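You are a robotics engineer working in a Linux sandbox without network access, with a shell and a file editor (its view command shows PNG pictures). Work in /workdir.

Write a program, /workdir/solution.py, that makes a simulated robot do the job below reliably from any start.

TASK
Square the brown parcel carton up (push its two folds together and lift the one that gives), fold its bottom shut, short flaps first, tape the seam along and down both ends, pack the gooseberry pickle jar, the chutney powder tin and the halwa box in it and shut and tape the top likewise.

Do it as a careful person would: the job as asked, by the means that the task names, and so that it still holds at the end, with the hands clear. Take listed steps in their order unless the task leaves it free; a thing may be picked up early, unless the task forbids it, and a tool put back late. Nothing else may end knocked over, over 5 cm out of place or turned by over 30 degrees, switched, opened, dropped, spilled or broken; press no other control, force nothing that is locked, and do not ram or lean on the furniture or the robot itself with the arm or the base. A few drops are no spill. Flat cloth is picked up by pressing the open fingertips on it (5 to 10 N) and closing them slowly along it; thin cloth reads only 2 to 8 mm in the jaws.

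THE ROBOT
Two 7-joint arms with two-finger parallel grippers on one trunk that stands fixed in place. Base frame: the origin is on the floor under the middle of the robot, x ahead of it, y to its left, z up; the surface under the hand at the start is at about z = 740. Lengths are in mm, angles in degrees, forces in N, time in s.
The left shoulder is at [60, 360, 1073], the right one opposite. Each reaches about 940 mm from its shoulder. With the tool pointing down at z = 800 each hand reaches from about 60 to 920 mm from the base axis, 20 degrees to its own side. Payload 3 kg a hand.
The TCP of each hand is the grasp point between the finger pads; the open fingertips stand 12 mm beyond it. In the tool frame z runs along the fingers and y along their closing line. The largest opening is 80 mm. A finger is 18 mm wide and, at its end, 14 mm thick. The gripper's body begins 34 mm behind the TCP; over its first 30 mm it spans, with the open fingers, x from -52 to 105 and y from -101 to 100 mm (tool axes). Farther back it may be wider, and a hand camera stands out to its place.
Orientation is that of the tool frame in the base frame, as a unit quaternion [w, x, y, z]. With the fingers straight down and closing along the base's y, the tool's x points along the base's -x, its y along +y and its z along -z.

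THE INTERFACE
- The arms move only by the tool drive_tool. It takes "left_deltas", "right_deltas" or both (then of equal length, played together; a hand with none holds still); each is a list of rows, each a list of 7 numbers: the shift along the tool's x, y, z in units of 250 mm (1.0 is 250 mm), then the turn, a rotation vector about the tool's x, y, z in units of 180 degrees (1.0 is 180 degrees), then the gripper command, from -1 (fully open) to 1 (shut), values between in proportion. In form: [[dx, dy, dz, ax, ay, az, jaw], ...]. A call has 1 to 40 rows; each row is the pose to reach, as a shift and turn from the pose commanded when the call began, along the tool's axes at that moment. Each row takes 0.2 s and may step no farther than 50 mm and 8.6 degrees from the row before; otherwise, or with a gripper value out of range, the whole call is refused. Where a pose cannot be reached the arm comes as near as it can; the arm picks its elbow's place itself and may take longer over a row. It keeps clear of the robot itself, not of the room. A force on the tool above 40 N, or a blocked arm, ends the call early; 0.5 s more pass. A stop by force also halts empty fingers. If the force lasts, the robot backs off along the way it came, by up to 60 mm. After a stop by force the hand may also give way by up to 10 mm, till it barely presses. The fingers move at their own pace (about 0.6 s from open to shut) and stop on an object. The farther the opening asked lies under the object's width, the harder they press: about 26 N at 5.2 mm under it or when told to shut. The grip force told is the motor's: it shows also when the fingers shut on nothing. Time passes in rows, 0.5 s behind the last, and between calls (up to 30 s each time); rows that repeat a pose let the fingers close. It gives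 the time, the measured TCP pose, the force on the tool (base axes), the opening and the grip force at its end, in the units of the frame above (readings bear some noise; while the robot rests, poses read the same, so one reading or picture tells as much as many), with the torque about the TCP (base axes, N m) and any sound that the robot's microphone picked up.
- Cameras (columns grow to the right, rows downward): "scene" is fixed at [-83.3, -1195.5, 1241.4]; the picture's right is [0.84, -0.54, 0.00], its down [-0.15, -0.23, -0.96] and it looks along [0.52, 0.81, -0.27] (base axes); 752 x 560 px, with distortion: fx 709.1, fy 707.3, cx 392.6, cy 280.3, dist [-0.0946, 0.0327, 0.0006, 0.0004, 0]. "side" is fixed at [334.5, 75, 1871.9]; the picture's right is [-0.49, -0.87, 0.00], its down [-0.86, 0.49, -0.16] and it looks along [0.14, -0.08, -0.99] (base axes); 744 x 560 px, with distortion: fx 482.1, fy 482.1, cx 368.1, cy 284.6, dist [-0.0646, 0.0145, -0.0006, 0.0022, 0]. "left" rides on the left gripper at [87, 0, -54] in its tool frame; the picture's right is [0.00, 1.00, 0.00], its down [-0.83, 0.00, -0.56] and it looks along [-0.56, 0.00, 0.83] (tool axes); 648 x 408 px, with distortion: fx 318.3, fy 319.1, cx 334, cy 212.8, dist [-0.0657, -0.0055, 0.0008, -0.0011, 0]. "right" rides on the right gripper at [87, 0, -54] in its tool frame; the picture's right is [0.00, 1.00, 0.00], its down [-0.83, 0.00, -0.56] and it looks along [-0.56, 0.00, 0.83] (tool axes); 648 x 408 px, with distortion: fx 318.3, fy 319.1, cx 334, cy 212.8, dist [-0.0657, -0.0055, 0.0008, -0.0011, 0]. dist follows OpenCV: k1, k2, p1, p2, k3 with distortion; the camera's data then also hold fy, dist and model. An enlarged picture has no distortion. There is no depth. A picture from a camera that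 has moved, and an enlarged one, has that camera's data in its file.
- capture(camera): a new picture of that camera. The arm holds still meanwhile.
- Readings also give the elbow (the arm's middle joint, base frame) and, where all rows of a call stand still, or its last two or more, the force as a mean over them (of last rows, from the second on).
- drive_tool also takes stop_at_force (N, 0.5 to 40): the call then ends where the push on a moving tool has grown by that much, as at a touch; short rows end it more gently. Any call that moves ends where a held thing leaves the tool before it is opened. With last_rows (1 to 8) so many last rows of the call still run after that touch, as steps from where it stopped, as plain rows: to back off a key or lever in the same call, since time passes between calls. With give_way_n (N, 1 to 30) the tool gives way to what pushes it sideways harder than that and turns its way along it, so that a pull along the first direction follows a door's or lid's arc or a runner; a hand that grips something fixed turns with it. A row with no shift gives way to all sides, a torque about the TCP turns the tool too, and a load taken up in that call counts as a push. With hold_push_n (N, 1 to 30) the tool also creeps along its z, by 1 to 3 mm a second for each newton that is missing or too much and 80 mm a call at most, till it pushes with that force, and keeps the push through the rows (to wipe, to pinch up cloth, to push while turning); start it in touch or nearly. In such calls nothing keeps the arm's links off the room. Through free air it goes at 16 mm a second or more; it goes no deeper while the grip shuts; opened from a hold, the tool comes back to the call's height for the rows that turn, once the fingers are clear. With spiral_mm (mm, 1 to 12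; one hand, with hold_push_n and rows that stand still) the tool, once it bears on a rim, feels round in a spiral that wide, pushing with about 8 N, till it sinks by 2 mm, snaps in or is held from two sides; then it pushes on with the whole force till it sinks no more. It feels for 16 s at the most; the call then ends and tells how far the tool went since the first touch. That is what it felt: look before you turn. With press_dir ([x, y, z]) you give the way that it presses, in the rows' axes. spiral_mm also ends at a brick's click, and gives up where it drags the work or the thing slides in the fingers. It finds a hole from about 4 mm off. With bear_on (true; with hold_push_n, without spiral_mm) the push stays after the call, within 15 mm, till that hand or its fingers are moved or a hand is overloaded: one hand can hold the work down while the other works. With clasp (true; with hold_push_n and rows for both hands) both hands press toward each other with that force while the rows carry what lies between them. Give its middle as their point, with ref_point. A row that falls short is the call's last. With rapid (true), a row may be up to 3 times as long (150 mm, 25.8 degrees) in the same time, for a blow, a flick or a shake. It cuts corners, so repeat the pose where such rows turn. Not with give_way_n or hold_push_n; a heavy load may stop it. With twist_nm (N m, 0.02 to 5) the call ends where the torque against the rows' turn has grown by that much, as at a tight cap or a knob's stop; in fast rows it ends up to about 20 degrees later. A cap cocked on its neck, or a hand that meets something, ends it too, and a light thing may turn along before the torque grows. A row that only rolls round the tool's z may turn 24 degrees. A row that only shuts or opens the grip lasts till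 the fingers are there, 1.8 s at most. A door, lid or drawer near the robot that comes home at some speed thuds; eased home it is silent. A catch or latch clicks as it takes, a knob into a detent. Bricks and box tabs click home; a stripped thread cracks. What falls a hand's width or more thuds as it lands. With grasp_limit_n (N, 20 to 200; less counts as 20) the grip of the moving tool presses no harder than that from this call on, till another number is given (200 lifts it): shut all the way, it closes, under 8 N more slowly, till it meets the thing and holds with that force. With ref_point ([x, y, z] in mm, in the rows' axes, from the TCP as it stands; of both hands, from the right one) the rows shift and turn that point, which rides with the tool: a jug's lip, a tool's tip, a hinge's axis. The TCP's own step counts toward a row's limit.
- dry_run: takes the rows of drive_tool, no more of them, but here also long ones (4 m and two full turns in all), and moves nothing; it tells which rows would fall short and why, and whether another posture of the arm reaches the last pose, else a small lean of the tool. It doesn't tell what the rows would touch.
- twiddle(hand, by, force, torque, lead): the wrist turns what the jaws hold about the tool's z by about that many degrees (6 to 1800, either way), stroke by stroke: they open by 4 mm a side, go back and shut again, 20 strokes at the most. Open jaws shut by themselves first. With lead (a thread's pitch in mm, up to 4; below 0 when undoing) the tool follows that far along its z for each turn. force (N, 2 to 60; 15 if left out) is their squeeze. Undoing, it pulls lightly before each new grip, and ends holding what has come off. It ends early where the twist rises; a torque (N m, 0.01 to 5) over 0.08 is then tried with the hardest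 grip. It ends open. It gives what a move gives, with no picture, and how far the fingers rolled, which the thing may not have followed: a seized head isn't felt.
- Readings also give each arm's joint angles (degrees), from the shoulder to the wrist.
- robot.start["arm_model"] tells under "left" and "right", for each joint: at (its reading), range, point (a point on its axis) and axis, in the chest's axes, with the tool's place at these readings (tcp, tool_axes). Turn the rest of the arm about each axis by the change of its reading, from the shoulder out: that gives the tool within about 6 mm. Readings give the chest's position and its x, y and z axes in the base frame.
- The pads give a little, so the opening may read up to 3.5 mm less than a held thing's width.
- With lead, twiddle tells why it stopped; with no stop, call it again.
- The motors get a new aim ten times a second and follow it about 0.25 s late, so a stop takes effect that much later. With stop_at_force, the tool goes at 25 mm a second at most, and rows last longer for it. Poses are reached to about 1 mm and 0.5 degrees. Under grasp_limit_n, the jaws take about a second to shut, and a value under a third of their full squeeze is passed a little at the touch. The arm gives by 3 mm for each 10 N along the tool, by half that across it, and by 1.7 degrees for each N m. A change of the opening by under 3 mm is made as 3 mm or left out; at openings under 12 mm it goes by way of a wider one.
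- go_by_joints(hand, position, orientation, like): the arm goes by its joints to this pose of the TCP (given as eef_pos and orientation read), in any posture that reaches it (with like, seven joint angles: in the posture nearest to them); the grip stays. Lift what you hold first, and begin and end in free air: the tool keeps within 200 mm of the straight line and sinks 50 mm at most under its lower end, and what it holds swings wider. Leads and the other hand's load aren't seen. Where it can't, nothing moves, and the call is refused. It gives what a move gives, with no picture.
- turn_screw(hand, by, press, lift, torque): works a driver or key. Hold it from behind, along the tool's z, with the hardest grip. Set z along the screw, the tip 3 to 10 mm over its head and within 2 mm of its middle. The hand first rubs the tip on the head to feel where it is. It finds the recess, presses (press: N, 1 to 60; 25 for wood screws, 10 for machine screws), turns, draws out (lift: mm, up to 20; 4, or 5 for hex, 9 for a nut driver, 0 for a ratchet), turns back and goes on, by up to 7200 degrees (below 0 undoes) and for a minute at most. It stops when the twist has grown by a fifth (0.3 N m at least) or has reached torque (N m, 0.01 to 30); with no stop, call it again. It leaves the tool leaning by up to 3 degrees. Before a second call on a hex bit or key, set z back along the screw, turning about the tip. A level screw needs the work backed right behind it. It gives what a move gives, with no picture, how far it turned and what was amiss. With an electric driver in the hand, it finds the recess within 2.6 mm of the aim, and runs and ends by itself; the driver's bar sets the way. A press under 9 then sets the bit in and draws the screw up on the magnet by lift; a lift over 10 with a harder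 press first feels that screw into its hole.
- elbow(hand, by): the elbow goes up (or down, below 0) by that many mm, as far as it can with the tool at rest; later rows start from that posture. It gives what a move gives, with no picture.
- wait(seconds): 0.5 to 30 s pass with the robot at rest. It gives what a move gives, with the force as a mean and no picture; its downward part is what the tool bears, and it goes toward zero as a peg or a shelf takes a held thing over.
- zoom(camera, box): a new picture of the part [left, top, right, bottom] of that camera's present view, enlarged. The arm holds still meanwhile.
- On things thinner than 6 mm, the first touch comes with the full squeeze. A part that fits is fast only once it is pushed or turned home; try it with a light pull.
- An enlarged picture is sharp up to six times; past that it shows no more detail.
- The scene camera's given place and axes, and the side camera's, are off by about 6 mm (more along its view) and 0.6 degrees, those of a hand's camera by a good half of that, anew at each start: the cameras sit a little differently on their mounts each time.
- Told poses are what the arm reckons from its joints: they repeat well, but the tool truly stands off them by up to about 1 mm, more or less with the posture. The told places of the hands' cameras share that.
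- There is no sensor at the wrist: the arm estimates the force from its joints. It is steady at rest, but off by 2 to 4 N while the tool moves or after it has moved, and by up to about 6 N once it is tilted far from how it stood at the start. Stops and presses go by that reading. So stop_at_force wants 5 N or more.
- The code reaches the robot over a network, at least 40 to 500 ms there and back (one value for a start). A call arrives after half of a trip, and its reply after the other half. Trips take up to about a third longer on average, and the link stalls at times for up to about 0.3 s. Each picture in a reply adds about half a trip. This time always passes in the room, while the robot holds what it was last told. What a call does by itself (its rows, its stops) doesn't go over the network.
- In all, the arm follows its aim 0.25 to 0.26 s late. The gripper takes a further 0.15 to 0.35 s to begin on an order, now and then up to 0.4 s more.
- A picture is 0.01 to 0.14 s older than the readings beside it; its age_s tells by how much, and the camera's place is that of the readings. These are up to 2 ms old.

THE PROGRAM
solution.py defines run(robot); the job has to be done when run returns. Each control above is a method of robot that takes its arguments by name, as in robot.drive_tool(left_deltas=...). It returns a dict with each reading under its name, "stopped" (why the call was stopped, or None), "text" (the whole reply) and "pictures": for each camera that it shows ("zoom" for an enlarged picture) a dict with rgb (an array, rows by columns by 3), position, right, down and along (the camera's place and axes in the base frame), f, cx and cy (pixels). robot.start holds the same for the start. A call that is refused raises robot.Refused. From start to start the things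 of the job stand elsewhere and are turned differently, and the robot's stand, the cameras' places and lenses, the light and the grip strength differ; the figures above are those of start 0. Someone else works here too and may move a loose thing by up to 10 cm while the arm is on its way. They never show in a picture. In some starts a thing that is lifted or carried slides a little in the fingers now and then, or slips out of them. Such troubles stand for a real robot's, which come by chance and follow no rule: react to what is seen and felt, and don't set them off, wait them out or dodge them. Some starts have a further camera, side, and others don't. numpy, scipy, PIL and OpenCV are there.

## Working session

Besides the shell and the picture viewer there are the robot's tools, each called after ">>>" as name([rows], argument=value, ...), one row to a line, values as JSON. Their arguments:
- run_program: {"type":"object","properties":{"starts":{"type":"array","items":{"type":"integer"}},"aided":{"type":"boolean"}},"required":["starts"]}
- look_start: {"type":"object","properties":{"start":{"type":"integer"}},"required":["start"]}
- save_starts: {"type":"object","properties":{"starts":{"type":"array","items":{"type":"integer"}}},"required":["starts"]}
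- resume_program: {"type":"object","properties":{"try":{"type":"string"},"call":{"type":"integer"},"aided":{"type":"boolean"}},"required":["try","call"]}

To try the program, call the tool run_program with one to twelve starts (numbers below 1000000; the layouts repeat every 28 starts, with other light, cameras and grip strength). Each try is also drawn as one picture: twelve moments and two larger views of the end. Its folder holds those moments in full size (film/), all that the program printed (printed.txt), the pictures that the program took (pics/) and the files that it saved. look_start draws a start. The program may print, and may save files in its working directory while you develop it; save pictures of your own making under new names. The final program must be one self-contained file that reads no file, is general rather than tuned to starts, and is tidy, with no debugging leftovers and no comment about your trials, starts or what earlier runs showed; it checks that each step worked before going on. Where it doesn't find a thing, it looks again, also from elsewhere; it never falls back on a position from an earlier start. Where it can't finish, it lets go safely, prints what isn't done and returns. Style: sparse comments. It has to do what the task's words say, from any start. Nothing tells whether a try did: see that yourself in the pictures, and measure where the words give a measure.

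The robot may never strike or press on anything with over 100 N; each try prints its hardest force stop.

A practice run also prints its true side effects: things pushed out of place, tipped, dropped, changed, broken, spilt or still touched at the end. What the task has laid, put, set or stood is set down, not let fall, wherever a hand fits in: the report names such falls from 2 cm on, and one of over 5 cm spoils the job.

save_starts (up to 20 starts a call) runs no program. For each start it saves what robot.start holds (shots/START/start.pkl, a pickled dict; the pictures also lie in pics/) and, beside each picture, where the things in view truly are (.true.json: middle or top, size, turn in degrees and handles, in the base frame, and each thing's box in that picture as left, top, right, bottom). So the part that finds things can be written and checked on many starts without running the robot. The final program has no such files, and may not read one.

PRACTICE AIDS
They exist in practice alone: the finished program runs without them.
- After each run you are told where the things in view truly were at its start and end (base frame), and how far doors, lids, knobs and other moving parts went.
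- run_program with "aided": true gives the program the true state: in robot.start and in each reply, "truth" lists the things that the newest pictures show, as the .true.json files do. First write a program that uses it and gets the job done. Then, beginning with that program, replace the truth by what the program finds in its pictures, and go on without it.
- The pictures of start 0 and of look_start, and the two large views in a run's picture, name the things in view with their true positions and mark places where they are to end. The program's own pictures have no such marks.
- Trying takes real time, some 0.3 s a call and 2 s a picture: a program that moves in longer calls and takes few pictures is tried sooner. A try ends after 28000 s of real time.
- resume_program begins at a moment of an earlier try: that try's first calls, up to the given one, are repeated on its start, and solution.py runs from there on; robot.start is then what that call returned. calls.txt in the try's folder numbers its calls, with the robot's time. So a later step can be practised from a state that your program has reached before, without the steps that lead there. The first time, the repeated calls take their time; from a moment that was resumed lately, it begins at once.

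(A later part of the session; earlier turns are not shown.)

```bash
cd /workdir && ls && cat p/50_job.py
```

```text
cl.py
dev
exp1.py
exp2.py
exp3.py
final1.py
final2.py
final3.py
final4.py
fl.py
fp.py
gun.py
kin.py
kt.py
kt10.py
kt2.py
kt3.py
kt4.py
kt5.py
kt6.py
kt7.py
kt8.py
kt9.py
last.sh
lay.py
lib0.py
lib1.py
log.txt
mont.py
off.py
p
p_bak2
p_bak3
p_bak4
p_bak5
p_bak6
p_bak7
p_bak8
p_ok1
pics
pk.py
runs
shots
solution.py
sq.py
start0
t1.py
view


# ---------------------------------------------------------------- the job

# Where each item goes in the carton (s, n), the heading of the hand's camera from e, and the hand's lean.
PLACES = {HALWA: (0, 0, -119, 0), JAR: (63, -10, 180, 20), TIN: (-63, 10, 0, 20)}
HANDLE, ROLL = (18, 26), (45, 62)  # the openings that tell that this part of the gun is in the fingers
ELSEWHERE = (0, 0), (-90, -60), (-60, 110), (110, 0), (0, 160), (-180, 40)  # where to look for an item that has gone
TRIES = 12


class Job:
    def __init__(self, robot):
        self.ground, self.carton_map = Ground(), Ground()
        self.rig = Rig(robot, self.ground)
        self.eyes = Eyes(self.rig, self.ground)
        self.carton = self.expected = self.work = self.turning = self.gun = self.gun_home = self.parking = None
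        self.items, self.stands, self.rests, self.views, self.hold, self.parked = {}, [], {}, [], Hold(), False

    def steps(self):
        """Each step's name, its action, and the test of what is seen afterwards."""
        def shutting(end):
            return [(f'fold the short {end} flaps', self.fold_short, lambda: min(self.carton.short) > 20 and self.carton.angle > 78),
                    (f'fold the long {end} flaps', self.fold_long, lambda: min(self.carton.long) > 28),
                    (f'tape the {end}', self.tape, self.is_taped),
                    ('lay the tape gun aside', self.park_gun, lambda: self.parked)]

        return [('find the things', self.find_things, lambda: self.work is not None),
                ('push the carton open', self.push_open, lambda: self.carton.angle > 20),
                ('square the carton', self.square, lambda: self.carton.angle > 52),
                ('stand the carton on its top', self.stand_up, lambda: self.carton.standing),
                *shutting('bottom'),
                ('turn the carton over', self.turn_over, lambda: self.carton.shut),
                ('stand the carton on its bottom', self.stand_up, lambda: self.carton.standing),
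                ('spread the top flaps', self.spread, lambda: max(self.carton.long) < -35),
                *((f'pack the {name}', functools.partial(self.pack, name), functools.partial(self.is_packed, name)) for name in ITEMS),
                *shutting('top')]

    def perform(self, action, test):
        for _ in range(TRIES):
            carton = self.carton
            if carton and carton.standing and carton.angle > 78 and not carton.spot.near(self.work, 25, 7):
                self.attempt(self.recentre)
            self.attempt(action)
            if test():
                return
        raise Failed(f'it did not work in {TRIES} tries')

    def attempt(self, action):
        try:
            action()
        except Blocked as mishap:
            print('Interrupted:', mishap)
            self.free_hands()
        if self.carton:
            self.look()

    def free_hands(self):
        """Withdraw, and put back what the hands still hold."""
        for _ in range(3):
            self.rig.withdraw()
            with contextlib.suppress(Blocked):
                for hand in HANDS:
                    if self.rig.load[hand] is not None:
                        self.put_back(hand)
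                return

    def put_back(self, hand):
        pose, opening = self.rests[hand]
        above = [key(**{hand: shifted(pose, UP * z)}, step=30) for z in (330, 25, 0)]
        self.rig.enter(above, self.carton.spot)
        self.rig.follow(above[1:2])
        self.lower(hand, pose)
        self.release(hand, opening)

    def lower(self, hand, pose):
        """Lower what the hand holds to the pose or till it touches, and tell whether it is down."""
        self.rig.follow([key(**{hand: pose}, step=5)], stop_at_force=11)
        return self.rig.pose(hand)[0][2] < pose[0][2] + 14

    def release(self, hand, opening, back=UP):
        pose, self.rig.load[hand] = jaws(self.rig.aim[hand], opening), None
        way = [key(**{hand: pose})] * 3 + [key(**{hand: shifted(pose, 50 * back)}, step=15)]
        self.rig.follow(way + [key(**{hand: shifted(pose, 50 * back + UP * (140 if hand == 'left' else 200))})], grasp_limit_n=200)

    def expect(self, **changes):
        self.expected = dataclasses.replace(self.carton, **changes)

    def view_from(self, viewpoint, spot):
        try:
            self.rig.enter([viewpoint(spot)], spot)
        except Blocked:
            self.rig.withdraw()
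        self.views += self.eyes.take()

    def look(self):
        """Find the carton, either as expected or as it was: from above, and failing that from elsewhere."""
        guesses = [carton for carton in (self.expected, self.carton) if carton]
        self.expected, self.views = None, []
        for viewpoint in (perch_key, near_key, lambda spot: survey_key(400)):
            self.view_from(viewpoint, guesses[0].middle())
            found = self.eyes.carton(self.views, guesses)
            if found:
                self.carton = found
                return
        raise Failed('the carton is not to be seen')

    def do(self, way, sequel=()):
        """Follow the way, in postures that also suit its sequel."""
        self.rig.enter([*way, *sequel], self.carton.middle())
        self.rig.follow(way[1:])

    def find_things(self):
        rig, eyes = self.rig, self.eyes
        for x in (330, 400, 270):
            rig.follow([survey_key(x)])
            views = eyes.take()
            guess = eyes.seek_carton(views, Carton(Spot(550, -120, 280)), 260, 88)
            for viewpoint in (near_key, perch_key):
                rig.follow([viewpoint(guess.middle())])
                views += eyes.take()
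            carton, agreeing = eyes.fit_carton(views, guess, calibrate=True)
            gun, self.items = eyes.gun(views, Spot(580, -480, 0), 240, range(-48, 73, 8), 0.3), eyes.items(views)
            if agreeing > 0.85 and gun and len(self.items) == len(ITEMS):
                eyes.map_table(views, carton, gun.spot, self.items)
                self.carton, self.gun, self.parking, self.work = carton, gun.spot, gun.spot, choose_work(self.ground)
                self.stands = [item.spot for item in self.items.values()]
                return
        raise Failed('the carton, the tape gun or an item is not to be seen')

    def push_open(self):
        for _ in range(3):
            route = choose_squaring(self.ground, self.carton.spot, self.work)
            if route[-1].near(route[0], 6, 2):
                break
            self.expect(spot=route[-1])
            approach, touch, slide, retreat = dragging_way(route)
            self.do(approach, slide + retreat)
            self.rig.follow(touch, stop_at_force=10)
            self.rig.follow(slide, hold_push_n=15)
            self.rig.follow(retreat)
            self.look()
        self.expect(spot=self.carton.spot.moved(60), angle=40)
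        self.do(opening_way(self.carton.spot))

    def square(self):
        self.expect(spot=self.carton.spot.moved(75), angle=62)
        self.do(bending_way(self.carton.spot, self.carton.angle))

    def stand_up(self):
        tube, angle = self.carton.spot, self.carton.angle
        by = choose_slide(self.ground, tube, angle, self.carton.shut)
        if by > 10:
            self.expect(spot=tube.moved(-by))
            self.do(sliding_way(tube, angle, by, 2 if self.carton.shut else 45))
            self.look()
        self.expect(spot=self.work, standing=True, angle=max(72, self.carton.angle))
        self.do(standing_way(self.carton.spot, self.carton.angle, self.work, self.carton.foot))

    def recentre(self):
        self.expect(spot=self.work)
        ways = [nudging_way(self.carton.spot, self.work, self.carton.hinge - 23, slope, 3, back) for slope, back in ((48, 0), (60, 40))]
        self.do(ways[self.rig.easiest(ways, -5)])

    def fold_short(self):
        self.expect(angle=87, short=(55, 55))
        approach, press, retreat = creasing_way(self.carton.spot, self.carton.shut, self.carton.short)
        self.do(approach, press + retreat)
        # The flaps jam until they have drawn the carton square, so they are worked in.
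        for force in (16, 18, 20, 22, 24):
            self.rig.follow(press, stop_at_force=force)
            if all(self.rig.pose(h)[0][2] < press[-1][h][0][2] + (15 if self.carton.shut else 7) for h in HANDS):
                break
            self.rig.follow(retreat[:1] + approach[-1:])
        self.rig.follow(retreat)

    def fold_long(self):
        self.expect(long=(46, 46))
        self.do(folding_way(self.carton.spot, self.carton.hinge, self.carton.long))

    def find_gun(self):
        """Bring the right hand over the gun, wherever it is now. A fallen gun is turned back instead; then the answer is False."""
        wider = []
        for _ in range(TRIES):
            self.rig.enter([over_gun(self.gun)] + sum(gripping_way(self.gun), []), self.carton.spot)
            close = self.eyes.take(['right'])
            gun = self.eyes.gun(close + wider, self.gun, 112, self.gun.yaw + np.arange(-72, 73, 8), 0.4 if wider else 0.65)
            if gun:
                near, self.gun, wider = gun.spot.near(self.gun, 30, 15), gun.spot, []
                self.ground.mark('gun', 58, gun_outlines(self.gun))
                if near:
                    return not gun.fallen or self.right_gun(functools.partial(flipping_way, self.gun), HANDLE)
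                continue
            wider = self.survey()
            for least in (0.55, 0.25):
                if gun := self.eyes.gun(close + wider, self.gun, 320, range(0, 360, 12), least):
                    self.gun = gun.spot
                    break
                if on_edge := self.eyes.gun_on_edge(close + wider, self.gun):
                    self.gun = on_edge[0]
                    return self.right_gun(functools.partial(tipping_way, *on_edge), ROLL)
        raise Failed('the tape gun is not to be seen')

    def survey(self):
        views = []
        for x in (330, 420):
            self.rig.enter([survey_key(x)], Spot(x, -100, 0))
            views += self.eyes.take()
        return views

    def raise_gun(self, way, widths):
        """Take the gun and follow the rest of the way."""
        approach, descend, grip, lift = way
        self.rig.follow(approach)
        if not (self.rig.follow(descend, stop_at_force=15) and self.rig.follow(grip) and widths[0] < self.rig.opening('right') < widths[1]):
            raise Blocked('the tape gun is not in the fingers')
        self.rig.follow(lift)

    def right_gun(self, way_of, widths):
        """Lay a fallen gun at its place again."""
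        ways = [way_of(self.parking, camera, roll) for camera in (-1, 1) for roll in (-1, 1)]
        way = ways[self.rig.easiest([sum(way, []) for way in ways])]
        self.rig.enter(sum(way, []), self.carton.spot)
        self.raise_gun(way, widths)
        self.release('right', min(80, widths[1] + 30), -self.rig.aim['right'][1][:, 2])
        self.gun = self.parking
        return False

    def take_gun(self):
        self.gun_home, self.hold = self.gun_home or self.gun, Hold()
        self.raise_gun(gripping_way(self.gun), HANDLE)
        self.rig.load['right'] = GUN

    def lay_tape(self):
        """One pass with the gun; the sound of the tape coming off the roll tells that it sticks."""
        rig, box, top = self.rig, self.carton.spot, self.carton.hinge + 6

        def way(stage):
            return taping_way(box, top, self.hold)[stage]

        def dab(depth):
            """The grip bears little steady push across the gun, so the tape is dabbed onto the near wall."""
            rig.follow(way(('near', depth))[:1])
            ripped = rig.hears('rip', way(('near', depth))[1:], rapid=True)
            self.hold.along, self.hold.tilt = self.hold.along + 0.8, self.hold.tilt - 0.3
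            self.note(depth)  #dev
            return ripped

        def roll(stage, normal, level, force):
            """Press the roller against the face with this normal, and correct the hold by where they meet."""
            ripped = rig.hears('rip', way(stage), hold_push_n=force, press_dir=(rig.aim['right'][1].T @ -normal).tolist())
            miss = (self.hold.place(rig.pose('right'))[0] - box.at(0, 0, top)) @ normal - level
            self.note(stage)  #dev
            if abs(miss) > 20:
                raise Blocked('the roller has missed the carton')
            self.hold.along += miss
            return ripped

        rig.enter(sum(taping_way(box, top, self.hold).values(), []), box, afresh=True)
        self.hold = self.eyes.hold(self.eyes.take(['left'])[0], rig.pose('right')) or self.hold
        self.note('show')  #dev
        rig.follow(way('hold'))
        rig.follow(way('land'), stop_at_force=22)
        if not any(dab(WALL_DEPTHS[-1]) for _ in range(4)):
            raise Blocked('the tape does not stick')
        for depth in WALL_DEPTHS[-2::-1]:
            dab(depth)
        rig.follow(way('over'))
        roll('begin', UP, 10, 9)
        rig.follow(way('let go'))
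        roll('along', UP, 10, 9)
        rig.follow(way('round'))
        rig.follow(way('land again'), stop_at_force=20)
        rig.follow(way('close in'))
        for stage in (('far', depth) for depth in WALL_DEPTHS):
            for force in (6, 7.5, 9):
                if roll(stage, box.e, 114, force):
                    break
        if not rig.hears('snap', way('cut')):
            print('The tape was not heard to part.')
        rig.follow(way('clear'))

    def tape(self):
        if not self.find_gun():
            return
        self.take_gun()
        self.parking, self.parked = self.gun_home, False
        if not self.carton.shut:
            self.turning = choose_turning(self.ground, self.carton.spot)
            self.parking = choose_parking(self.ground, self.gun_home, swept(turning_way(self.carton.spot, self.turning)))
        try:
            self.lay_tape()
        finally:
            self.book_parking()
        self.expect(short=(90, 90), long=(90, 90))
        self.put_back('right')

    def book_parking(self):
        self.gun, self.rests['right'] = self.parking, (gun_pose(self.parking, 0, self.hold), 56)
        self.ground.mark('gun', 58, gun_outlines(self.gun))

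    def park_gun(self):
        """See where the gun has come to lie, and move it if that is not its place."""
        if not self.find_gun():
            return
        self.parked = self.gun.near(self.parking, 25, 15)
        if not self.parked:
            self.take_gun()
            self.book_parking()
            self.put_back('right')

    def is_taped(self):
        if min(self.carton.long) < 75:
            return False
        self.view_from(ends_key, self.carton.spot)
        return self.eyes.taped(self.views, self.carton)

    def turn_over(self):
        self.expect(spot=self.turning.moved(0, 35), standing=False, shut=True, short=(0, 0), long=(0, 0))
        self.do(turning_way(self.carton.spot, self.turning))

    def spread(self):
        self.expect(long=(-58, -58))
        self.do(spreading_way(self.carton.spot))

    def find_item(self, name):
        """Bring the left hand over the item, wherever it is now."""
        others = [self.items[other].spot if other in self.items else self.place_of(other)
                  for other in ITEMS if other != name and KINDS[other].colour == KINDS[name].colour]
        spot, height, misses = self.items[name].spot, 150, 0
        for _ in range(2 * len(ELSEWHERE)):
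            views = []
            for aside in (-45, 45):
                above = [key((spot.c + V(-height / 4, aside, 70 + height), DOWN, 80))]
                self.rig.follow(above) if views else self.rig.enter(above, self.carton.spot)
                views += self.eyes.take(['left'])
            item = self.eyes.item(views, name, spot, height, others, 0.55) or self.eyes.fallen_item(views, name, spot, height, others)
            if item:
                self.items[name] = item
                self.ground.mark(name, item.top, [KINDS[name].outline(item.spot)])
                if item.spot.near(spot, 40, 180):
                    return item
                spot, height, misses = item.spot, 150, 0
            else:
                spot, height, misses = Spot(*self.items[name].spot.c[:2] + ELSEWHERE[misses % len(ELSEWHERE)], 0), 330, misses + 1
        raise Failed(f'the {name} is not to be seen')

    def place_of(self, name):
        s, n, facing, _ = PLACES[name]
        return Spot(*self.carton.spot.at(s, n)[:2], self.carton.spot.yaw + facing)

    def ease(self, way):
        """How well the left arm can follow a carrying way."""
        arm, poses = self.rig.arms['left'], [k['left'] for k in sum(way, [])]
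        return min(arm.follow(arm.zero, poses)[1], 15) - 1.7 * np.linalg.norm(rotvec(poses[0][1].T @ poses[-1][1]))

    def reach_round(self, name, take, width):
        """Bring the fingers round the item; with less play if they meet something beside it."""
        self.rig.follow(take[1:-2])
        for play in (20, 6):
            self.rig.follow([key(jaws(take[-3]['left'], min(80, width + play)), step=15)] * 3)
            if self.rig.follow(take[-2:-1], stop_at_force=15):
                return
        raise Blocked(f'the fingers do not fit round the {name}')

    def carry(self, name, way, width, back=UP):
        rig, (take, carry, down) = self.rig, way
        rig.enter(take + carry + down, self.carton.spot)
        self.reach_round(name, take, width)
        rig.follow(take[-1:], grasp_limit_n=20)
        if abs(rig.opening('left') - width + 2) > 6:
            raise Blocked(f'the {name} is not in the fingers')
        rig.load['left'], self.rests['left'] = ITEM, (take[-2]['left'], min(80, width + 15))
        rig.follow(carry)
        if not any(self.lower('left', down[0]['left']) for _ in range(3)):
            raise Blocked(f'the {name} does not go down')
        self.release('left', width + 9, back)

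    def room(self, name, *ways):
        """How much room, up to what is enough, the hand has on these ways to and from the item."""
        solid = swept(sum(ways, []))
        return min(self.ground.clearance(solid, [name]), self.carton_map.clearance(solid), 8)

    def pick_up(self, name, spot):
        """Stand a fallen item up on the board; if it is hemmed in, bring it into the open first."""
        def stands(yaws):
            return [Spot(*stand.c[:2], yaw) for stand in self.stands for yaw in yaws]

        kind, room = KINDS[name], functools.partial(self.room, name)
        # The box is too long for the fingers, so it is stood on its end.
        turns, across = ((-90, 90), kind.height) if name == HALWA else ((0,), kind.width)
        options = [(room(way[0], way[2]), way, stand, across) for stand in stands(range(-120, 61, 30)) for turn in turns
                   for way in (righting_way(Spot(*spot.c[:2], spot.yaw + turn), stand, lean) for lean in (35, 20, 5))]
        options += [(room(way[0], way[2], righting_way(stand, stand, 20)[0]) - 6, way, stand, kind.height)
                    for stand in stands(range(90, 271, 45))
                    for way in (freeing_way(spot, stand, lean, side) for lean in (35, 15) for side in (-1, 1))]
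        options = sorted(options, key=lambda option: -option[0])[:70]
        _, way, stand, width = max(options, key=lambda option: 3 * option[0] + self.ease(option[1]))
        self.carry(name, way, width, -way[2][0]['left'][1][:, 2])
        self.items[name].spot = stand

    def pack(self, name):
        item, goal, lean, width = self.find_item(name), self.place_of(name), PLACES[name][3], KINDS[name].width
        for part, top, half_width in (('walls', 170, 74), ('flaps', 140, 125)):
            self.carton_map.mark(part, top, [rectangle(self.carton.spot, (-104, 104), (-half_width, half_width))])
        if item.fallen:
            return self.pick_up(name, item.spot)
        yaws = range(0, 360, 20) if lean else (item.spot.yaw, item.spot.yaw + 180)
        ways = [packing_way(Spot(*item.spot.c[:2], yaw), item.top, width, goal, lean) for yaw in yaws]
        self.carry(name, max(ways, key=lambda way: 3 * self.room(name, way[0]) + self.ease(way)), width)

    def is_packed(self, name):
        if self.eyes.inside(self.views, name, self.place_of(name)):
            del self.items[name], self.ground.things[name]
        return name not in self.items


def run(robot):
    job = Job(robot)
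    steps = job.steps()
    try:
        while steps:
            job.perform(*steps[0][1:])
            del steps[0]
    except Exception as failure:
        job.free_hands()
        print(f'Stopped: {failure}. Not done: ' + '; '.join(name for name, _, _ in steps))
    else:
        print('The carton is packed and taped.')
```

```bash
cd /workdir && cat p/40_eyes.py
```

```text
# ---------------------------------------------------------------- vision

def chroma(rgb):
    red, green, blue = np.moveaxis(np.log(rgb + 4.0), -1, 0)
    return blue - red, green - (red + blue) / 2


def opened(mask, size):
    return cv2.morphologyEx(mask.astype(np.uint8), cv2.MORPH_OPEN, np.ones((size, size), np.uint8)) > 0


class View:
    """One picture of a hand's camera. Colours are told by how they differ from the table's."""

    def __init__(self, hand, picture, mount, tint=None):
        self.hand, self.rgb = hand, picture['rgb'].astype(np.float32)
        self.told = np.array(picture['position'], float), np.column_stack([picture[k] for k in ('right', 'down', 'along')])
        self.lens = np.array([[picture['f'], 0, picture['cx']], [0, picture.get('fy', picture['f']), picture['cy']], [0, 0, 1]])
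        self.distortion = np.array(picture.get('dist', np.zeros(5)), float)
        self.remount(mount)
        smooth = cv2.GaussianBlur(self.rgb, (0, 0), 0.8)
        self.tint = self.table_tint(smooth) if tint is None else tint
        cool, green = (own - table for own, table in zip(chroma(smooth), self.tint))
        light = smooth.mean(-1)
        warm = (cool < -0.6) & (light > 22)
        glaring = (smooth[..., 0] > 248) & (cool < -0.85) & (abs(green) < 0.3)  # orange that overexposes the red channel
        self.masks = {'table': (cool > -0.16) & (cool < 0.3) & (green > -0.05) & (green < 0.1) & (light > 25),
                      'blue': (cool > 0.4) & (light > 25), 'card': warm & (green > -0.1) & (green < 0.26),
                      'orange': warm & (cool < -1.1) & (abs(green) < 0.2) | glaring, 'yellow': warm & (green > 0.22),
                      'red': (cool / 2 + green < -1.05) & (light > 15), 'warm': warm}

    def table_tint(self, image):
        """The chroma of the table, which is the bluest of the large areas in front of the robot."""
        points = np.array([(x, y, TABLE) for x in range(500, 801, 10) for y in range(-600, 301, 10)])
        tints = np.column_stack(chroma(self.read(image, self.pixels(points))))
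        return np.median(tints[abs(tints[:, 0] - np.nanpercentile(tints[:, 0], 80)) < 0.15], 0)

    def remount(self, mount):
        """Correct the told place of the camera by a shift and a turn in its own axes."""
        self.origin = self.told[0] + self.told[1] @ mount[:3]
        self.axes = self.told[1] @ cv2.Rodrigues(np.radians(mount[3:]))[0]

    def pixels(self, points):
        local = (points - self.origin) @ self.axes
        depth = np.maximum(local[..., 2], 1e-3)
        x, y = np.clip(local[..., 0] / depth, -1.4, 1.4), np.clip(local[..., 1] / depth, -1.4, 1.4)
        (k1, k2, p1, p2), r = self.distortion[:4], x * x + y * y
        gain = 1 + k1 * r + k2 * r * r
        x, y = x * gain + 2 * p1 * x * y + p2 * (r + 2 * x * x), y * gain + p1 * (r + 2 * y * y) + 2 * p2 * x * y
        return np.stack([x * self.lens[0, 0] + self.lens[0, 2], y * self.lens[1, 1] + self.lens[1, 2]], -1)

    def sights(self, pixels):
        """Directions of the pixels in the camera's axes."""
        if not len(pixels):
            return np.empty((0, 3))
        flat = cv2.undistortPoints(np.array(pixels, float)[:, None], self.lens, self.distortion)[:, 0]
        sights = np.column_stack([flat, np.ones(len(flat))])
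        return sights / np.linalg.norm(sights, axis=1, keepdims=True)

    @staticmethod
    def read(image, pixels):
        """Values of the image at the pixels; NaN outside it."""
        where = np.moveaxis(pixels[..., ::-1], -1, 0)
        if image.ndim == 3:
            return np.stack([View.read(image[..., i], pixels) for i in range(3)], -1)
        return map_coordinates(image.astype(np.float32), where, order=1, cval=np.nan)

    def share(self, colour, points):
        return self.read(self.masks[colour], self.pixels(points))

    def card_edge(self):
        """Pixels, to a fraction, where card borders on the table."""
        card, table = (self.masks[colour].astype(np.float32) for colour in ('card', 'table'))
        field = cv2.GaussianBlur(card - table, (0, 0), 1.5)
        inner = field > 0
        rows, columns = np.nonzero(inner & (cv2.erode(inner.astype(np.uint8), np.eye(3, dtype=np.uint8) | 1) == 0))
        pixels = np.column_stack([columns, rows]).astype(float)
        inward = np.column_stack([g[rows, columns] for g in np.gradient(field)[::-1]])
        inward /= np.linalg.norm(inward, axis=1, keepdims=True) + 1e-9
        keep = (self.read(card, pixels + 2 * inward) > 0.9) & (self.read(table, pixels - 4 * inward) > 0.9)
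        pixels, inward, offsets = pixels[keep], inward[keep], np.arange(-4, 2.1, 0.5)
        profile = self.read(self.rgb[..., 0] - self.rgb[..., 2], pixels[:, None] + offsets[:, None] * inward[:, None])
        level = np.clip((profile - profile[:, :1]) / (profile[:, -1:] - profile[:, :1] + 1e-6), 0, 1)
        return pixels + (offsets[-1] + 0.25 - 0.5 * level.sum(1))[:, None] * inward

    def evidence(self):
        """Sights of the card's edges and of the bare table."""
        rows, columns = np.nonzero(cv2.erode(self.masks['table'].astype(np.uint8), np.ones((5, 5), np.uint8))[::7, ::7])
        return self.sights(self.card_edge()[::2]), self.sights(7 * np.column_stack([columns, rows]))


def miss_distance(origin, rays, panels):
    """By how much each ray passes the nearest panel; negative where it meets one."""
    middles, axes, halves = panels
    along = np.einsum('rk,pak->rpa', rays, axes)
    start = np.einsum('pk,pak->pa', origin - middles, axes)
    a, b = np.roll(along, 1, 2), np.roll(along, 2, 2)
    apart = abs(np.roll(start, 1, 1) * b - np.roll(start, 2, 1) * a) - np.roll(halves, 1, 1) * abs(b) - np.roll(halves, 2, 1) * abs(a)
    return (apart / (np.hypot(a, b) + 1e-9)).max(2).min(1)


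def set_out(points, places):
    """The points of a thing at each of the places (x, y, yaw)."""
    c, s = np.cos(np.radians(places[:, 2:])), np.sin(np.radians(places[:, 2:]))
    x, y, z = points[:, 0], points[:, 1], points[:, 2]
    return np.stack([places[:, :1] + c * x - s * y, places[:, 1:2] + s * x + c * y, np.broadcast_to(TABLE + z, (len(places), len(z)))], -1)


def places_about(spot, reach, step, yaws):
    offsets = np.arange(-(reach // step), reach // step + 1) * step
    return np.array([(spot.c[0] + x, spot.c[1] + y, yaw) for x in offsets for y in offsets for yaw in yaws], float)


def apart_from(spots, places):
    for spot in spots:
        places = places[np.linalg.norm(places[:, :2] - spot.c[:2], axis=1) > 40]
    return places


def likeness(views, colour, inside, outside, places):
    """How well the colour covers the points inside, and spares those outside, with the thing at each place."""
    scores = np.full((len(views), len(places)), np.nan)
    for score, view in zip(scores, views):
        middle = view.share(colour, set_out(inside[::len(inside) // 4], places))
        score[np.isfinite(middle).all(1)] = 0
        likely = np.nansum(middle, 1) > 1
        covered, spilt = (view.share(colour, set_out(points, places[likely])) for points in (inside, outside))
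        score[likely] = np.where(np.isfinite(covered).mean(1) > 0.7, np.nan_to_num(covered, nan=0.5).mean(1)
                                 - np.nan_to_num(spilt).sum(1) / max(1, len(outside)), np.nan)
    return np.nansum(scores, 0) / np.maximum(np.isfinite(scores).sum(0), min(2, len(views)) * 0.65)


def match(views, colour, rim, z, places):
    """Scores of the places for a coloured top face with this rim."""
    inside, outside = (np.vstack([rim[:, :3] + rim[:, 3:] * d for d in ds]) + UP * z for ds in ((-4, -11), (9,)))
    return likeness(views, colour, inside, outside, places)


def trace(views, rim, spot, z):
    """Fit the rim at height z to the colour edges beside it. Returns the place and the share of edges that agree."""
    state = V(*spot.c[:2], spot.yaw)

    def posed(state):
        turn = rot(UP, state[2])
        return rim[:, :3] @ turn.T + V(state[0], state[1], TABLE + z), rim[:, 3:] @ turn.T

    def misses(state):
        points, normals = posed(state)
        out = []
        for view, chosen, rays in edges:
            hits = view.origin + rays * ((points[chosen, 2] - view.origin[2]) / rays[:, 2])[:, None]
            out.append(((hits - points[chosen]) * normals[chosen]).sum(1))
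        return np.concatenate(out + [(state - first) * V(0.01, 0.01, 0.02)])

    first = state
    for reach in (8, 5, 3):
        points, normals = posed(state)
        offsets, edges = np.arange(-reach, reach + 0.1, 0.25), []
        for view in views:
            pixels = view.pixels(points[:, None] + offsets[:, None] * normals[:, None])
            change = gaussian_filter1d(view.read(view.rgb, pixels), 3, axis=1, order=1, mode='nearest')
            strength = np.linalg.norm(change, axis=2) * (1 - 0.4 * (offsets / reach) ** 2)
            facing = ((view.origin - points) * normals).sum(1) / (view.origin[2] - points[:, 2])
            chosen = np.flatnonzero(np.isfinite(strength).all(1) & (facing < 0.1))
            edges.append((view, chosen, view.sights(pixels[chosen, strength[chosen].argmax(1)]) @ view.axes.T))
        state = least_squares(misses, state, loss='cauchy', f_scale=0.8).x
    left = abs(misses(state)[:-3])
    return Spot(*state), float((left < 1.5).sum() / max(len(left), 0.4 * len(rim)))


class Eyes:
    def __init__(self, rig, ground):
        self.rig, self.ground = rig, ground
        self.mounts, self.tints = {h: np.zeros(6) for h in HANDS}, dict.fromkeys(HANDS)

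    def take(self, hands=HANDS):
        self.rig.send('wait', seconds=0.5)
        views = [View(h, self.rig.robot.capture(camera=h)['pictures'][h], self.mounts[h], self.tints[h]) for h in hands]
        self.tints.update({view.hand: view.tint for view in views})
        return views

    @staticmethod
    def seek_carton(views, guess, reach, turn):
        """The guess, moved to where card best covers it."""
        middles, axes, halves = dataclasses.replace(guess, spot=Spot(0, 0, 0)).panels()
        inside = np.vstack([middles + (axes[:, 0] * (halves[:, :1] - 4) * a + axes[:, 1] * (halves[:, 1:2] - 4) * b)
                            for a, b in ((0, 0), (-1, -1), (-1, 1), (1, -1), (1, 1), (0, -1), (0, 1))]) - TABLE * UP
        spot = guess.spot
        for step, turn_step in ((20, 8), (6, 2)):
            places = places_about(spot, reach, step, spot.yaw + np.arange(-(turn // turn_step), turn // turn_step + 1) * turn_step)
            away = np.linalg.norm(places - V(*guess.spot.c[:2], guess.spot.yaw), axis=1)
            spot, reach, turn = Spot(*places[np.argmax(likeness(views, 'card', inside, inside[:0], places) - 5e-5 * away)]), 18, 6
        return dataclasses.replace(guess, spot=spot)

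    def fit_carton(self, views, guess, calibrate=False):
        """Fit the carton's silhouette; also returns the share of it that agrees. The flat carton serves to calibrate the cameras."""
        def carton(state):
            return dataclasses.replace(guess, spot=Spot(*state[:3]), angle=state[3], short=tuple(state[4:6]), long=tuple(state[6:8]))

        def near(state, edge, bare):
            """The sights of card edges and of bare table that pass within these distances."""
            return [[sights[miss_distance(view.origin, sights @ view.axes.T, carton(state).panels()) < reach]
                     for sights, reach in zip(view.evidence, (edge, bare))] for view in views]

        def misses(state, data):
            panels, edges, bare = carton(state).panels(), [], []
            for view, sights in zip(views, data):
                if calibrate:
                    view.remount(state[8:].reshape(2, 6)[HANDS.index(view.hand)])
                edges.append(miss_distance(view.origin, sights[0] @ view.axes.T, panels))
                bare.append(np.minimum(miss_distance(view.origin, sights[1] @ view.axes.T, panels), 0))
            return np.concatenate(edges), np.concatenate(bare)

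        def refined(state, scale, data):
            def costs(state):
                miss = np.concatenate(misses(state, data))
                return np.r_[scale * np.sign(miss) * np.sqrt(np.log1p((miss / scale) ** 2)), 4 * (state - likely) / spread]

            return least_squares(costs, state, x_scale=np.minimum(spread, 2), max_nfev=15).x

        def support(state, data):
            edges, bare = misses(state, data)
            return np.maximum(1 - (edges / 5) ** 2, -1.0 * (edges < 0)).sum() - 2 * (bare < -4).sum()

        corner, flaps = (0.3, 0.1) if calibrate else (3 if guess.shut else 15, 20 if guess.standing else 5)
        angle = 90 if guess.shut else guess.angle
        likely = np.r_[guess.spot.c[:2], guess.spot.yaw, angle, guess.short, guess.long, np.zeros(12 * calibrate)]
        spread = np.r_[100, 100, 30, corner, [flaps] * 4, np.tile([2.5, 2.5, 2.5, 0.25, 0.25, 0.25], 2 * calibrate)]
        state = refined(likely, 6, near(likely, 45, 25))
        # A flap may stand at any angle.
        for flap in range(4, 8) if guess.standing else ():
            data, trials = near(state, 75, 75), np.tile(state, (32, 1))
            trials[:, flap] = np.r_[state[flap], likely[flap], -82:93:6]
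            state = max(trials, key=lambda trial: support(trial, data) - min(12, 0.4 * abs(trial[flap] - likely[flap])))
            likely[flap] = state[flap]
        state = refined(state, 1.5, near(state, 15, 15))
        edges, bare = misses(state, near(state, 12, 0))
        if calibrate:
            self.mounts = dict(zip(HANDS, state[8:].reshape(2, 6)))
        good = (abs(edges) < 3).sum()
        return carton(state), float(good / max(len(edges) + 3 * (bare < -4).sum(), 60))

    def carton(self, views, guesses):
        """The carton as seen, starting from the guess that suits best; or None."""
        fits = []
        for seeking, guess in itertools.product((False, True), guesses):
            fits.append(self.fit_carton(views, self.seek_carton(views, guess, 140, 48) if seeking else guess))
            if fits[-1][1] > 0.87:
                break
        found, agreeing = max(fits, key=lambda fit: fit[1])
        return found if agreeing > 0.7 else None

    @staticmethod
    def taped(views, carton):
        """Whether the seam and its ends down the walls are more orange all along than the card beside them."""
        box, top = carton.spot, carton.hinge + 6
        faces = [(UP, [(s, top) for s in range(-92, 93, 8)])]
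        faces += [(side * box.e, [(side * 104, top - depth) for depth in range(10, 31, 4)]) for side in (-1, 1)]
        least = []
        for normal, line in faces:
            points = np.array([[box.at(s, n, z) for n in (-14, -8, 8, 14, -50, -40, 40, 50)] for s, z in line])
            contrast = np.zeros(len(line))
            for view in views:
                if unit(view.origin - points[0, 0]) @ normal > 0.35:
                    cool = chroma(view.read(view.rgb, view.pixels(points)))[0]
                    contrast = np.fmax(contrast, cool[:, 4:].mean(1) - cool[:, :4].mean(1))
            least.append(contrast.min())
        print('seam', np.round(least, 2))  #dev
        return min(least) > 0.2

    @staticmethod
    def gun(views, about, reach, yaws, least):
        places = places_about(about, reach, 8, yaws)
        for fallen, (rim, roll, plate) in GUN_LOOKS.items():
            blue = rim[:, :3] - 7 * rim[:, 3:]
            scores = likeness(views, 'blue', blue, plate, places) * likeness(views, 'card', roll, roll[:0], places)
            spot, agreeing = trace(views, rim, Spot(*places[scores.argmax()]), 0)
            core = set_out(blue[blue[:, 0] > -10], V(*spot.c[:2], spot.yaw)[None])[0]
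            print('gun', fallen, scores.max().round(2), round(agreeing, 2), np.round([view.share('blue', core).mean() for view in views], 1))  #dev
            if scores.max() > least and agreeing > 0.6 and any(view.share('blue', core).mean() > 0.5 for view in views):
                return Item(spot, 58, fallen)
        return None

    @staticmethod
    def gun_on_edge(views, about):
        """The spot under the roll and the dip of the nose if the gun stands on edge, propped by its handle or its nose; or None."""
        def scores(pitch, places):
            rated = likeness(views, 'blue', handle @ rot(Y, pitch).T + UP * 50, handle[:0], places)
            likely = rated > 0.3
            rated[likely] *= likeness(views, 'card', band, beside, places[likely])
            return rated * likely

        handle, found = np.array([(s, n, 40) for s in range(-176, -95, 10) for n in (-5, 5)]), []
        band, beside = (np.array([(50 * sind(a), n, 50 + 50 * cosd(a)) for a in range(-45, 46, 15) for n in across])
                        for across in ((-18, 0, 18), (-75, 75)))
        for pitch in (-21, 25):
            places = places_about(about, 320, 10, range(0, 360, 10))
            spot = Spot(*places[scores(pitch, places).argmax()])
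            places = places_about(spot, 16, 2, spot.yaw + np.arange(-10, 11, 2))
            rated = scores(pitch, places)
            found.append((rated.max(), Spot(*places[rated > rated.max() - 0.05].mean(0)), pitch))
        print('edge', [round(float(f[0]), 2) for f in found])  #dev
        score, spot, pitch = max(found, key=lambda candidate: candidate[0])
        return (spot, pitch) if score > 0.55 else None

    @staticmethod
    def hold(view, pose):
        """How the gun sits in the hand at this pose, from the outline of its handle; or None."""
        def misses(state):
            roller, axes = Hold(*state).place(pose)
            handle = (roller + axes @ V(-233.5, 33, 0))[None], axes.T[None], V(57, 5.3, 8)[None]
            return miss_distance(view.origin, rays, handle) - 6

        blue = opened(view.masks['blue'], 5).astype(np.uint8)
        rays = view.sights(np.argwhere(blue > cv2.erode(blue, None))[:, ::-1]) @ view.axes.T
        state = first = V(*dataclasses.astuple(Hold()))
        rays = rays[misses(first) < 25]
        for scale in (8, 3, 1):
            state = least_squares(lambda s: np.r_[misses(s), 0.3 * (s - first)], state, loss='cauchy', f_scale=scale).x
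        print('hold', state, (abs(misses(state)) < 1.5).sum(), len(rays))  #dev
        if (abs(misses(state)) < 1.5).sum() < max(100, 0.45 * len(rays)):
            return None
        state[1] -= np.clip(state[1] - first[1], -3, 3)
        return Hold(*state)

    @staticmethod
    def item(views, name, about, reach, others, least):
        """The upright item near the spot about, or None; others are the spots of items that are not meant."""
        kind = KINDS[name]
        places = apart_from(others, places_about(about, reach, 5, kind.yaws))
        scores = match(views, kind.colour, kind.rim, kind.height + 6, places)
        if name == HALWA and scores.max() < 0.75:  # glare bleaches its top to the colour of card
            scores = np.maximum(scores, match(views, 'card', kind.rim, kind.height + 6, places) - 0.25)
        best = np.argmax(scores - 0.15 / reach * np.linalg.norm(places[:, :2] - about.c[:2], axis=1))
        alike = (scores > scores[best] - 0.06) & (abs(places - places[best]) < V(25, 25, 1)).all(1)
        spot = trace(views, kind.rim, Spot(*places[alike].mean(0)), kind.height + 6)[0]
        beside = set_out(kind.rim[:, :3] + 6 * kind.rim[:, 3:], V(*spot.c[:2], spot.yaw)[None])[0]
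        on_table = np.nan_to_num([view.share('table', beside) for view in views]).max(0).mean()
        top = kind.height + BOARD * (on_table < 0.45)
        spot, agreeing = trace(views, kind.rim, spot, top)
        print('item', name[:5], scores[best].round(2), round(agreeing, 2), on_table.round(2))  #dev
        return Item(spot, top) if scores[best] > least and agreeing > 0.5 else None

    @staticmethod
    def fallen_box(views, about, reach):
        """The halwa box on its face, told by the stripes on either side of its label; or None."""
        stripes, label = (np.array([(s, n, 42) for s in rows for n in range(-32, 33, 8)]) for rows in ((-25, 25), (-12, 0, 12)))
        places = places_about(about, reach, 4, range(0, 180, 10))
        scores = sum(likeness(views, colour, stripes, label, places) for colour in ('orange', 'warm')) / 2
        spot, agreeing = trace(views, oblong(30, 40), Spot(*places[scores.argmax()]), 42)
        print('box', scores.max().round(2), round(agreeing, 2))  #dev
        return Item(spot, 48, True) if scores.max() > 0.62 and agreeing > 0.4 else None

    @staticmethod
    def fallen_item(views, name, about, reach, others):
        """The item on its side, or None. The jar and the tin are told by their red bands, their label and their lid."""
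        def scores(places):
            bands = likeness(views, 'red', hoops(kind.bands), hoops((-12, 0)), places)
            likely = bands > 0.5 * bands.max()
            lid = likeness(views, 'yellow', hoops([kind.height / 2 - 5]), hoops([kind.height / 2 + 14]), places[likely])
            bands[likely] *= 0.5 + 0.5 * lid
            return bands * likely

        kind = KINDS[name]
        if name == HALWA:
            return Eyes.fallen_box(views, about, reach)
        places = apart_from(others, places_about(about, reach, 4, range(0, 360, 15)))
        spot = Spot(*places[scores(places).argmax()])
        places = places_about(spot, 14, 1.4, spot.yaw + np.arange(-18, 19, 3))
        rated = scores(places)
        print('fallen', name[:5], rated.max().round(2))  #dev
        return Item(Spot(*places[rated > rated.max() - 0.06].mean(0)), 62, True) if rated.max() > (0.55 if reach < 200 else 0.4) else None

    @staticmethod
    def inside(views, name, spot):
        """Whether one of the views shows the item's top near this spot in the carton."""
        kind = KINDS[name]
        score = max(match([view], kind.colour, kind.rim, kind.height + FLOOR, places_about(spot, 20, 5, kind.yaws)).max() for view in views)
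        print('inside', name[:5], score)  #dev
        return score > 0.5

    def items(self, views):
        """All items that can be found. The jar's lid is the brighter of the two."""
        found = {}
        for name in KINDS:
            item = self.item(views, name, Spot(600, 160, 0), 300, [other.spot for other in found.values()], 0.3)
            if item:
                found[name] = item
        if JAR in found and TIN in found:
            def brightness(item):
                lid = disc(16)[:, :3] + item.spot.at(0, 0, item.top)
                return np.nanmedian([view.read(view.rgb[..., 1], view.pixels(lid)) for view in views])

            found[TIN], found[JAR] = sorted((found[JAR], found[TIN]), key=brightness)
        return found

    def map_table(self, views, carton, gun, items):
        """Enter the table's edges and whatever else stands on it in the map."""
        ground, points = self.ground, self.ground.points()
        free = opened(np.any([view.share('table', points) > 0.9 for view in views], 0), 5)
        flat = ground.fill([rectangle(carton.spot, (-112, 252), (-133, 133))])
        labels = cv2.connectedComponents((free | flat).astype(np.uint8))[1]
        free &= labels == labels[flat][0]
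        ground.table = ground.distance(ground.fill([cv2.boxPoints(cv2.minAreaRect(points[free][:, :2].astype(np.float32)))]))
        ground.mark('gun', 58, gun_outlines(gun))
        for name, item in items.items():
            ground.mark(name, item.top, [KINDS[name].outline(item.spot)])
        rest = opened((ground.table < -12) & ~free & ~flat & (ground.things['gun'][1] > 25), 3)
        tall = opened(rest & (np.min([ground.things[name][1] for name in items], 0) > 70), 9)
        ground.things['low'] = 8, ground.distance(rest) - 5
        ground.things['tall'] = 130, ground.distance(tall)
        ground.things['high'] = 270, np.maximum(ground.distance(tall), 70 - ground.distance(free))
```

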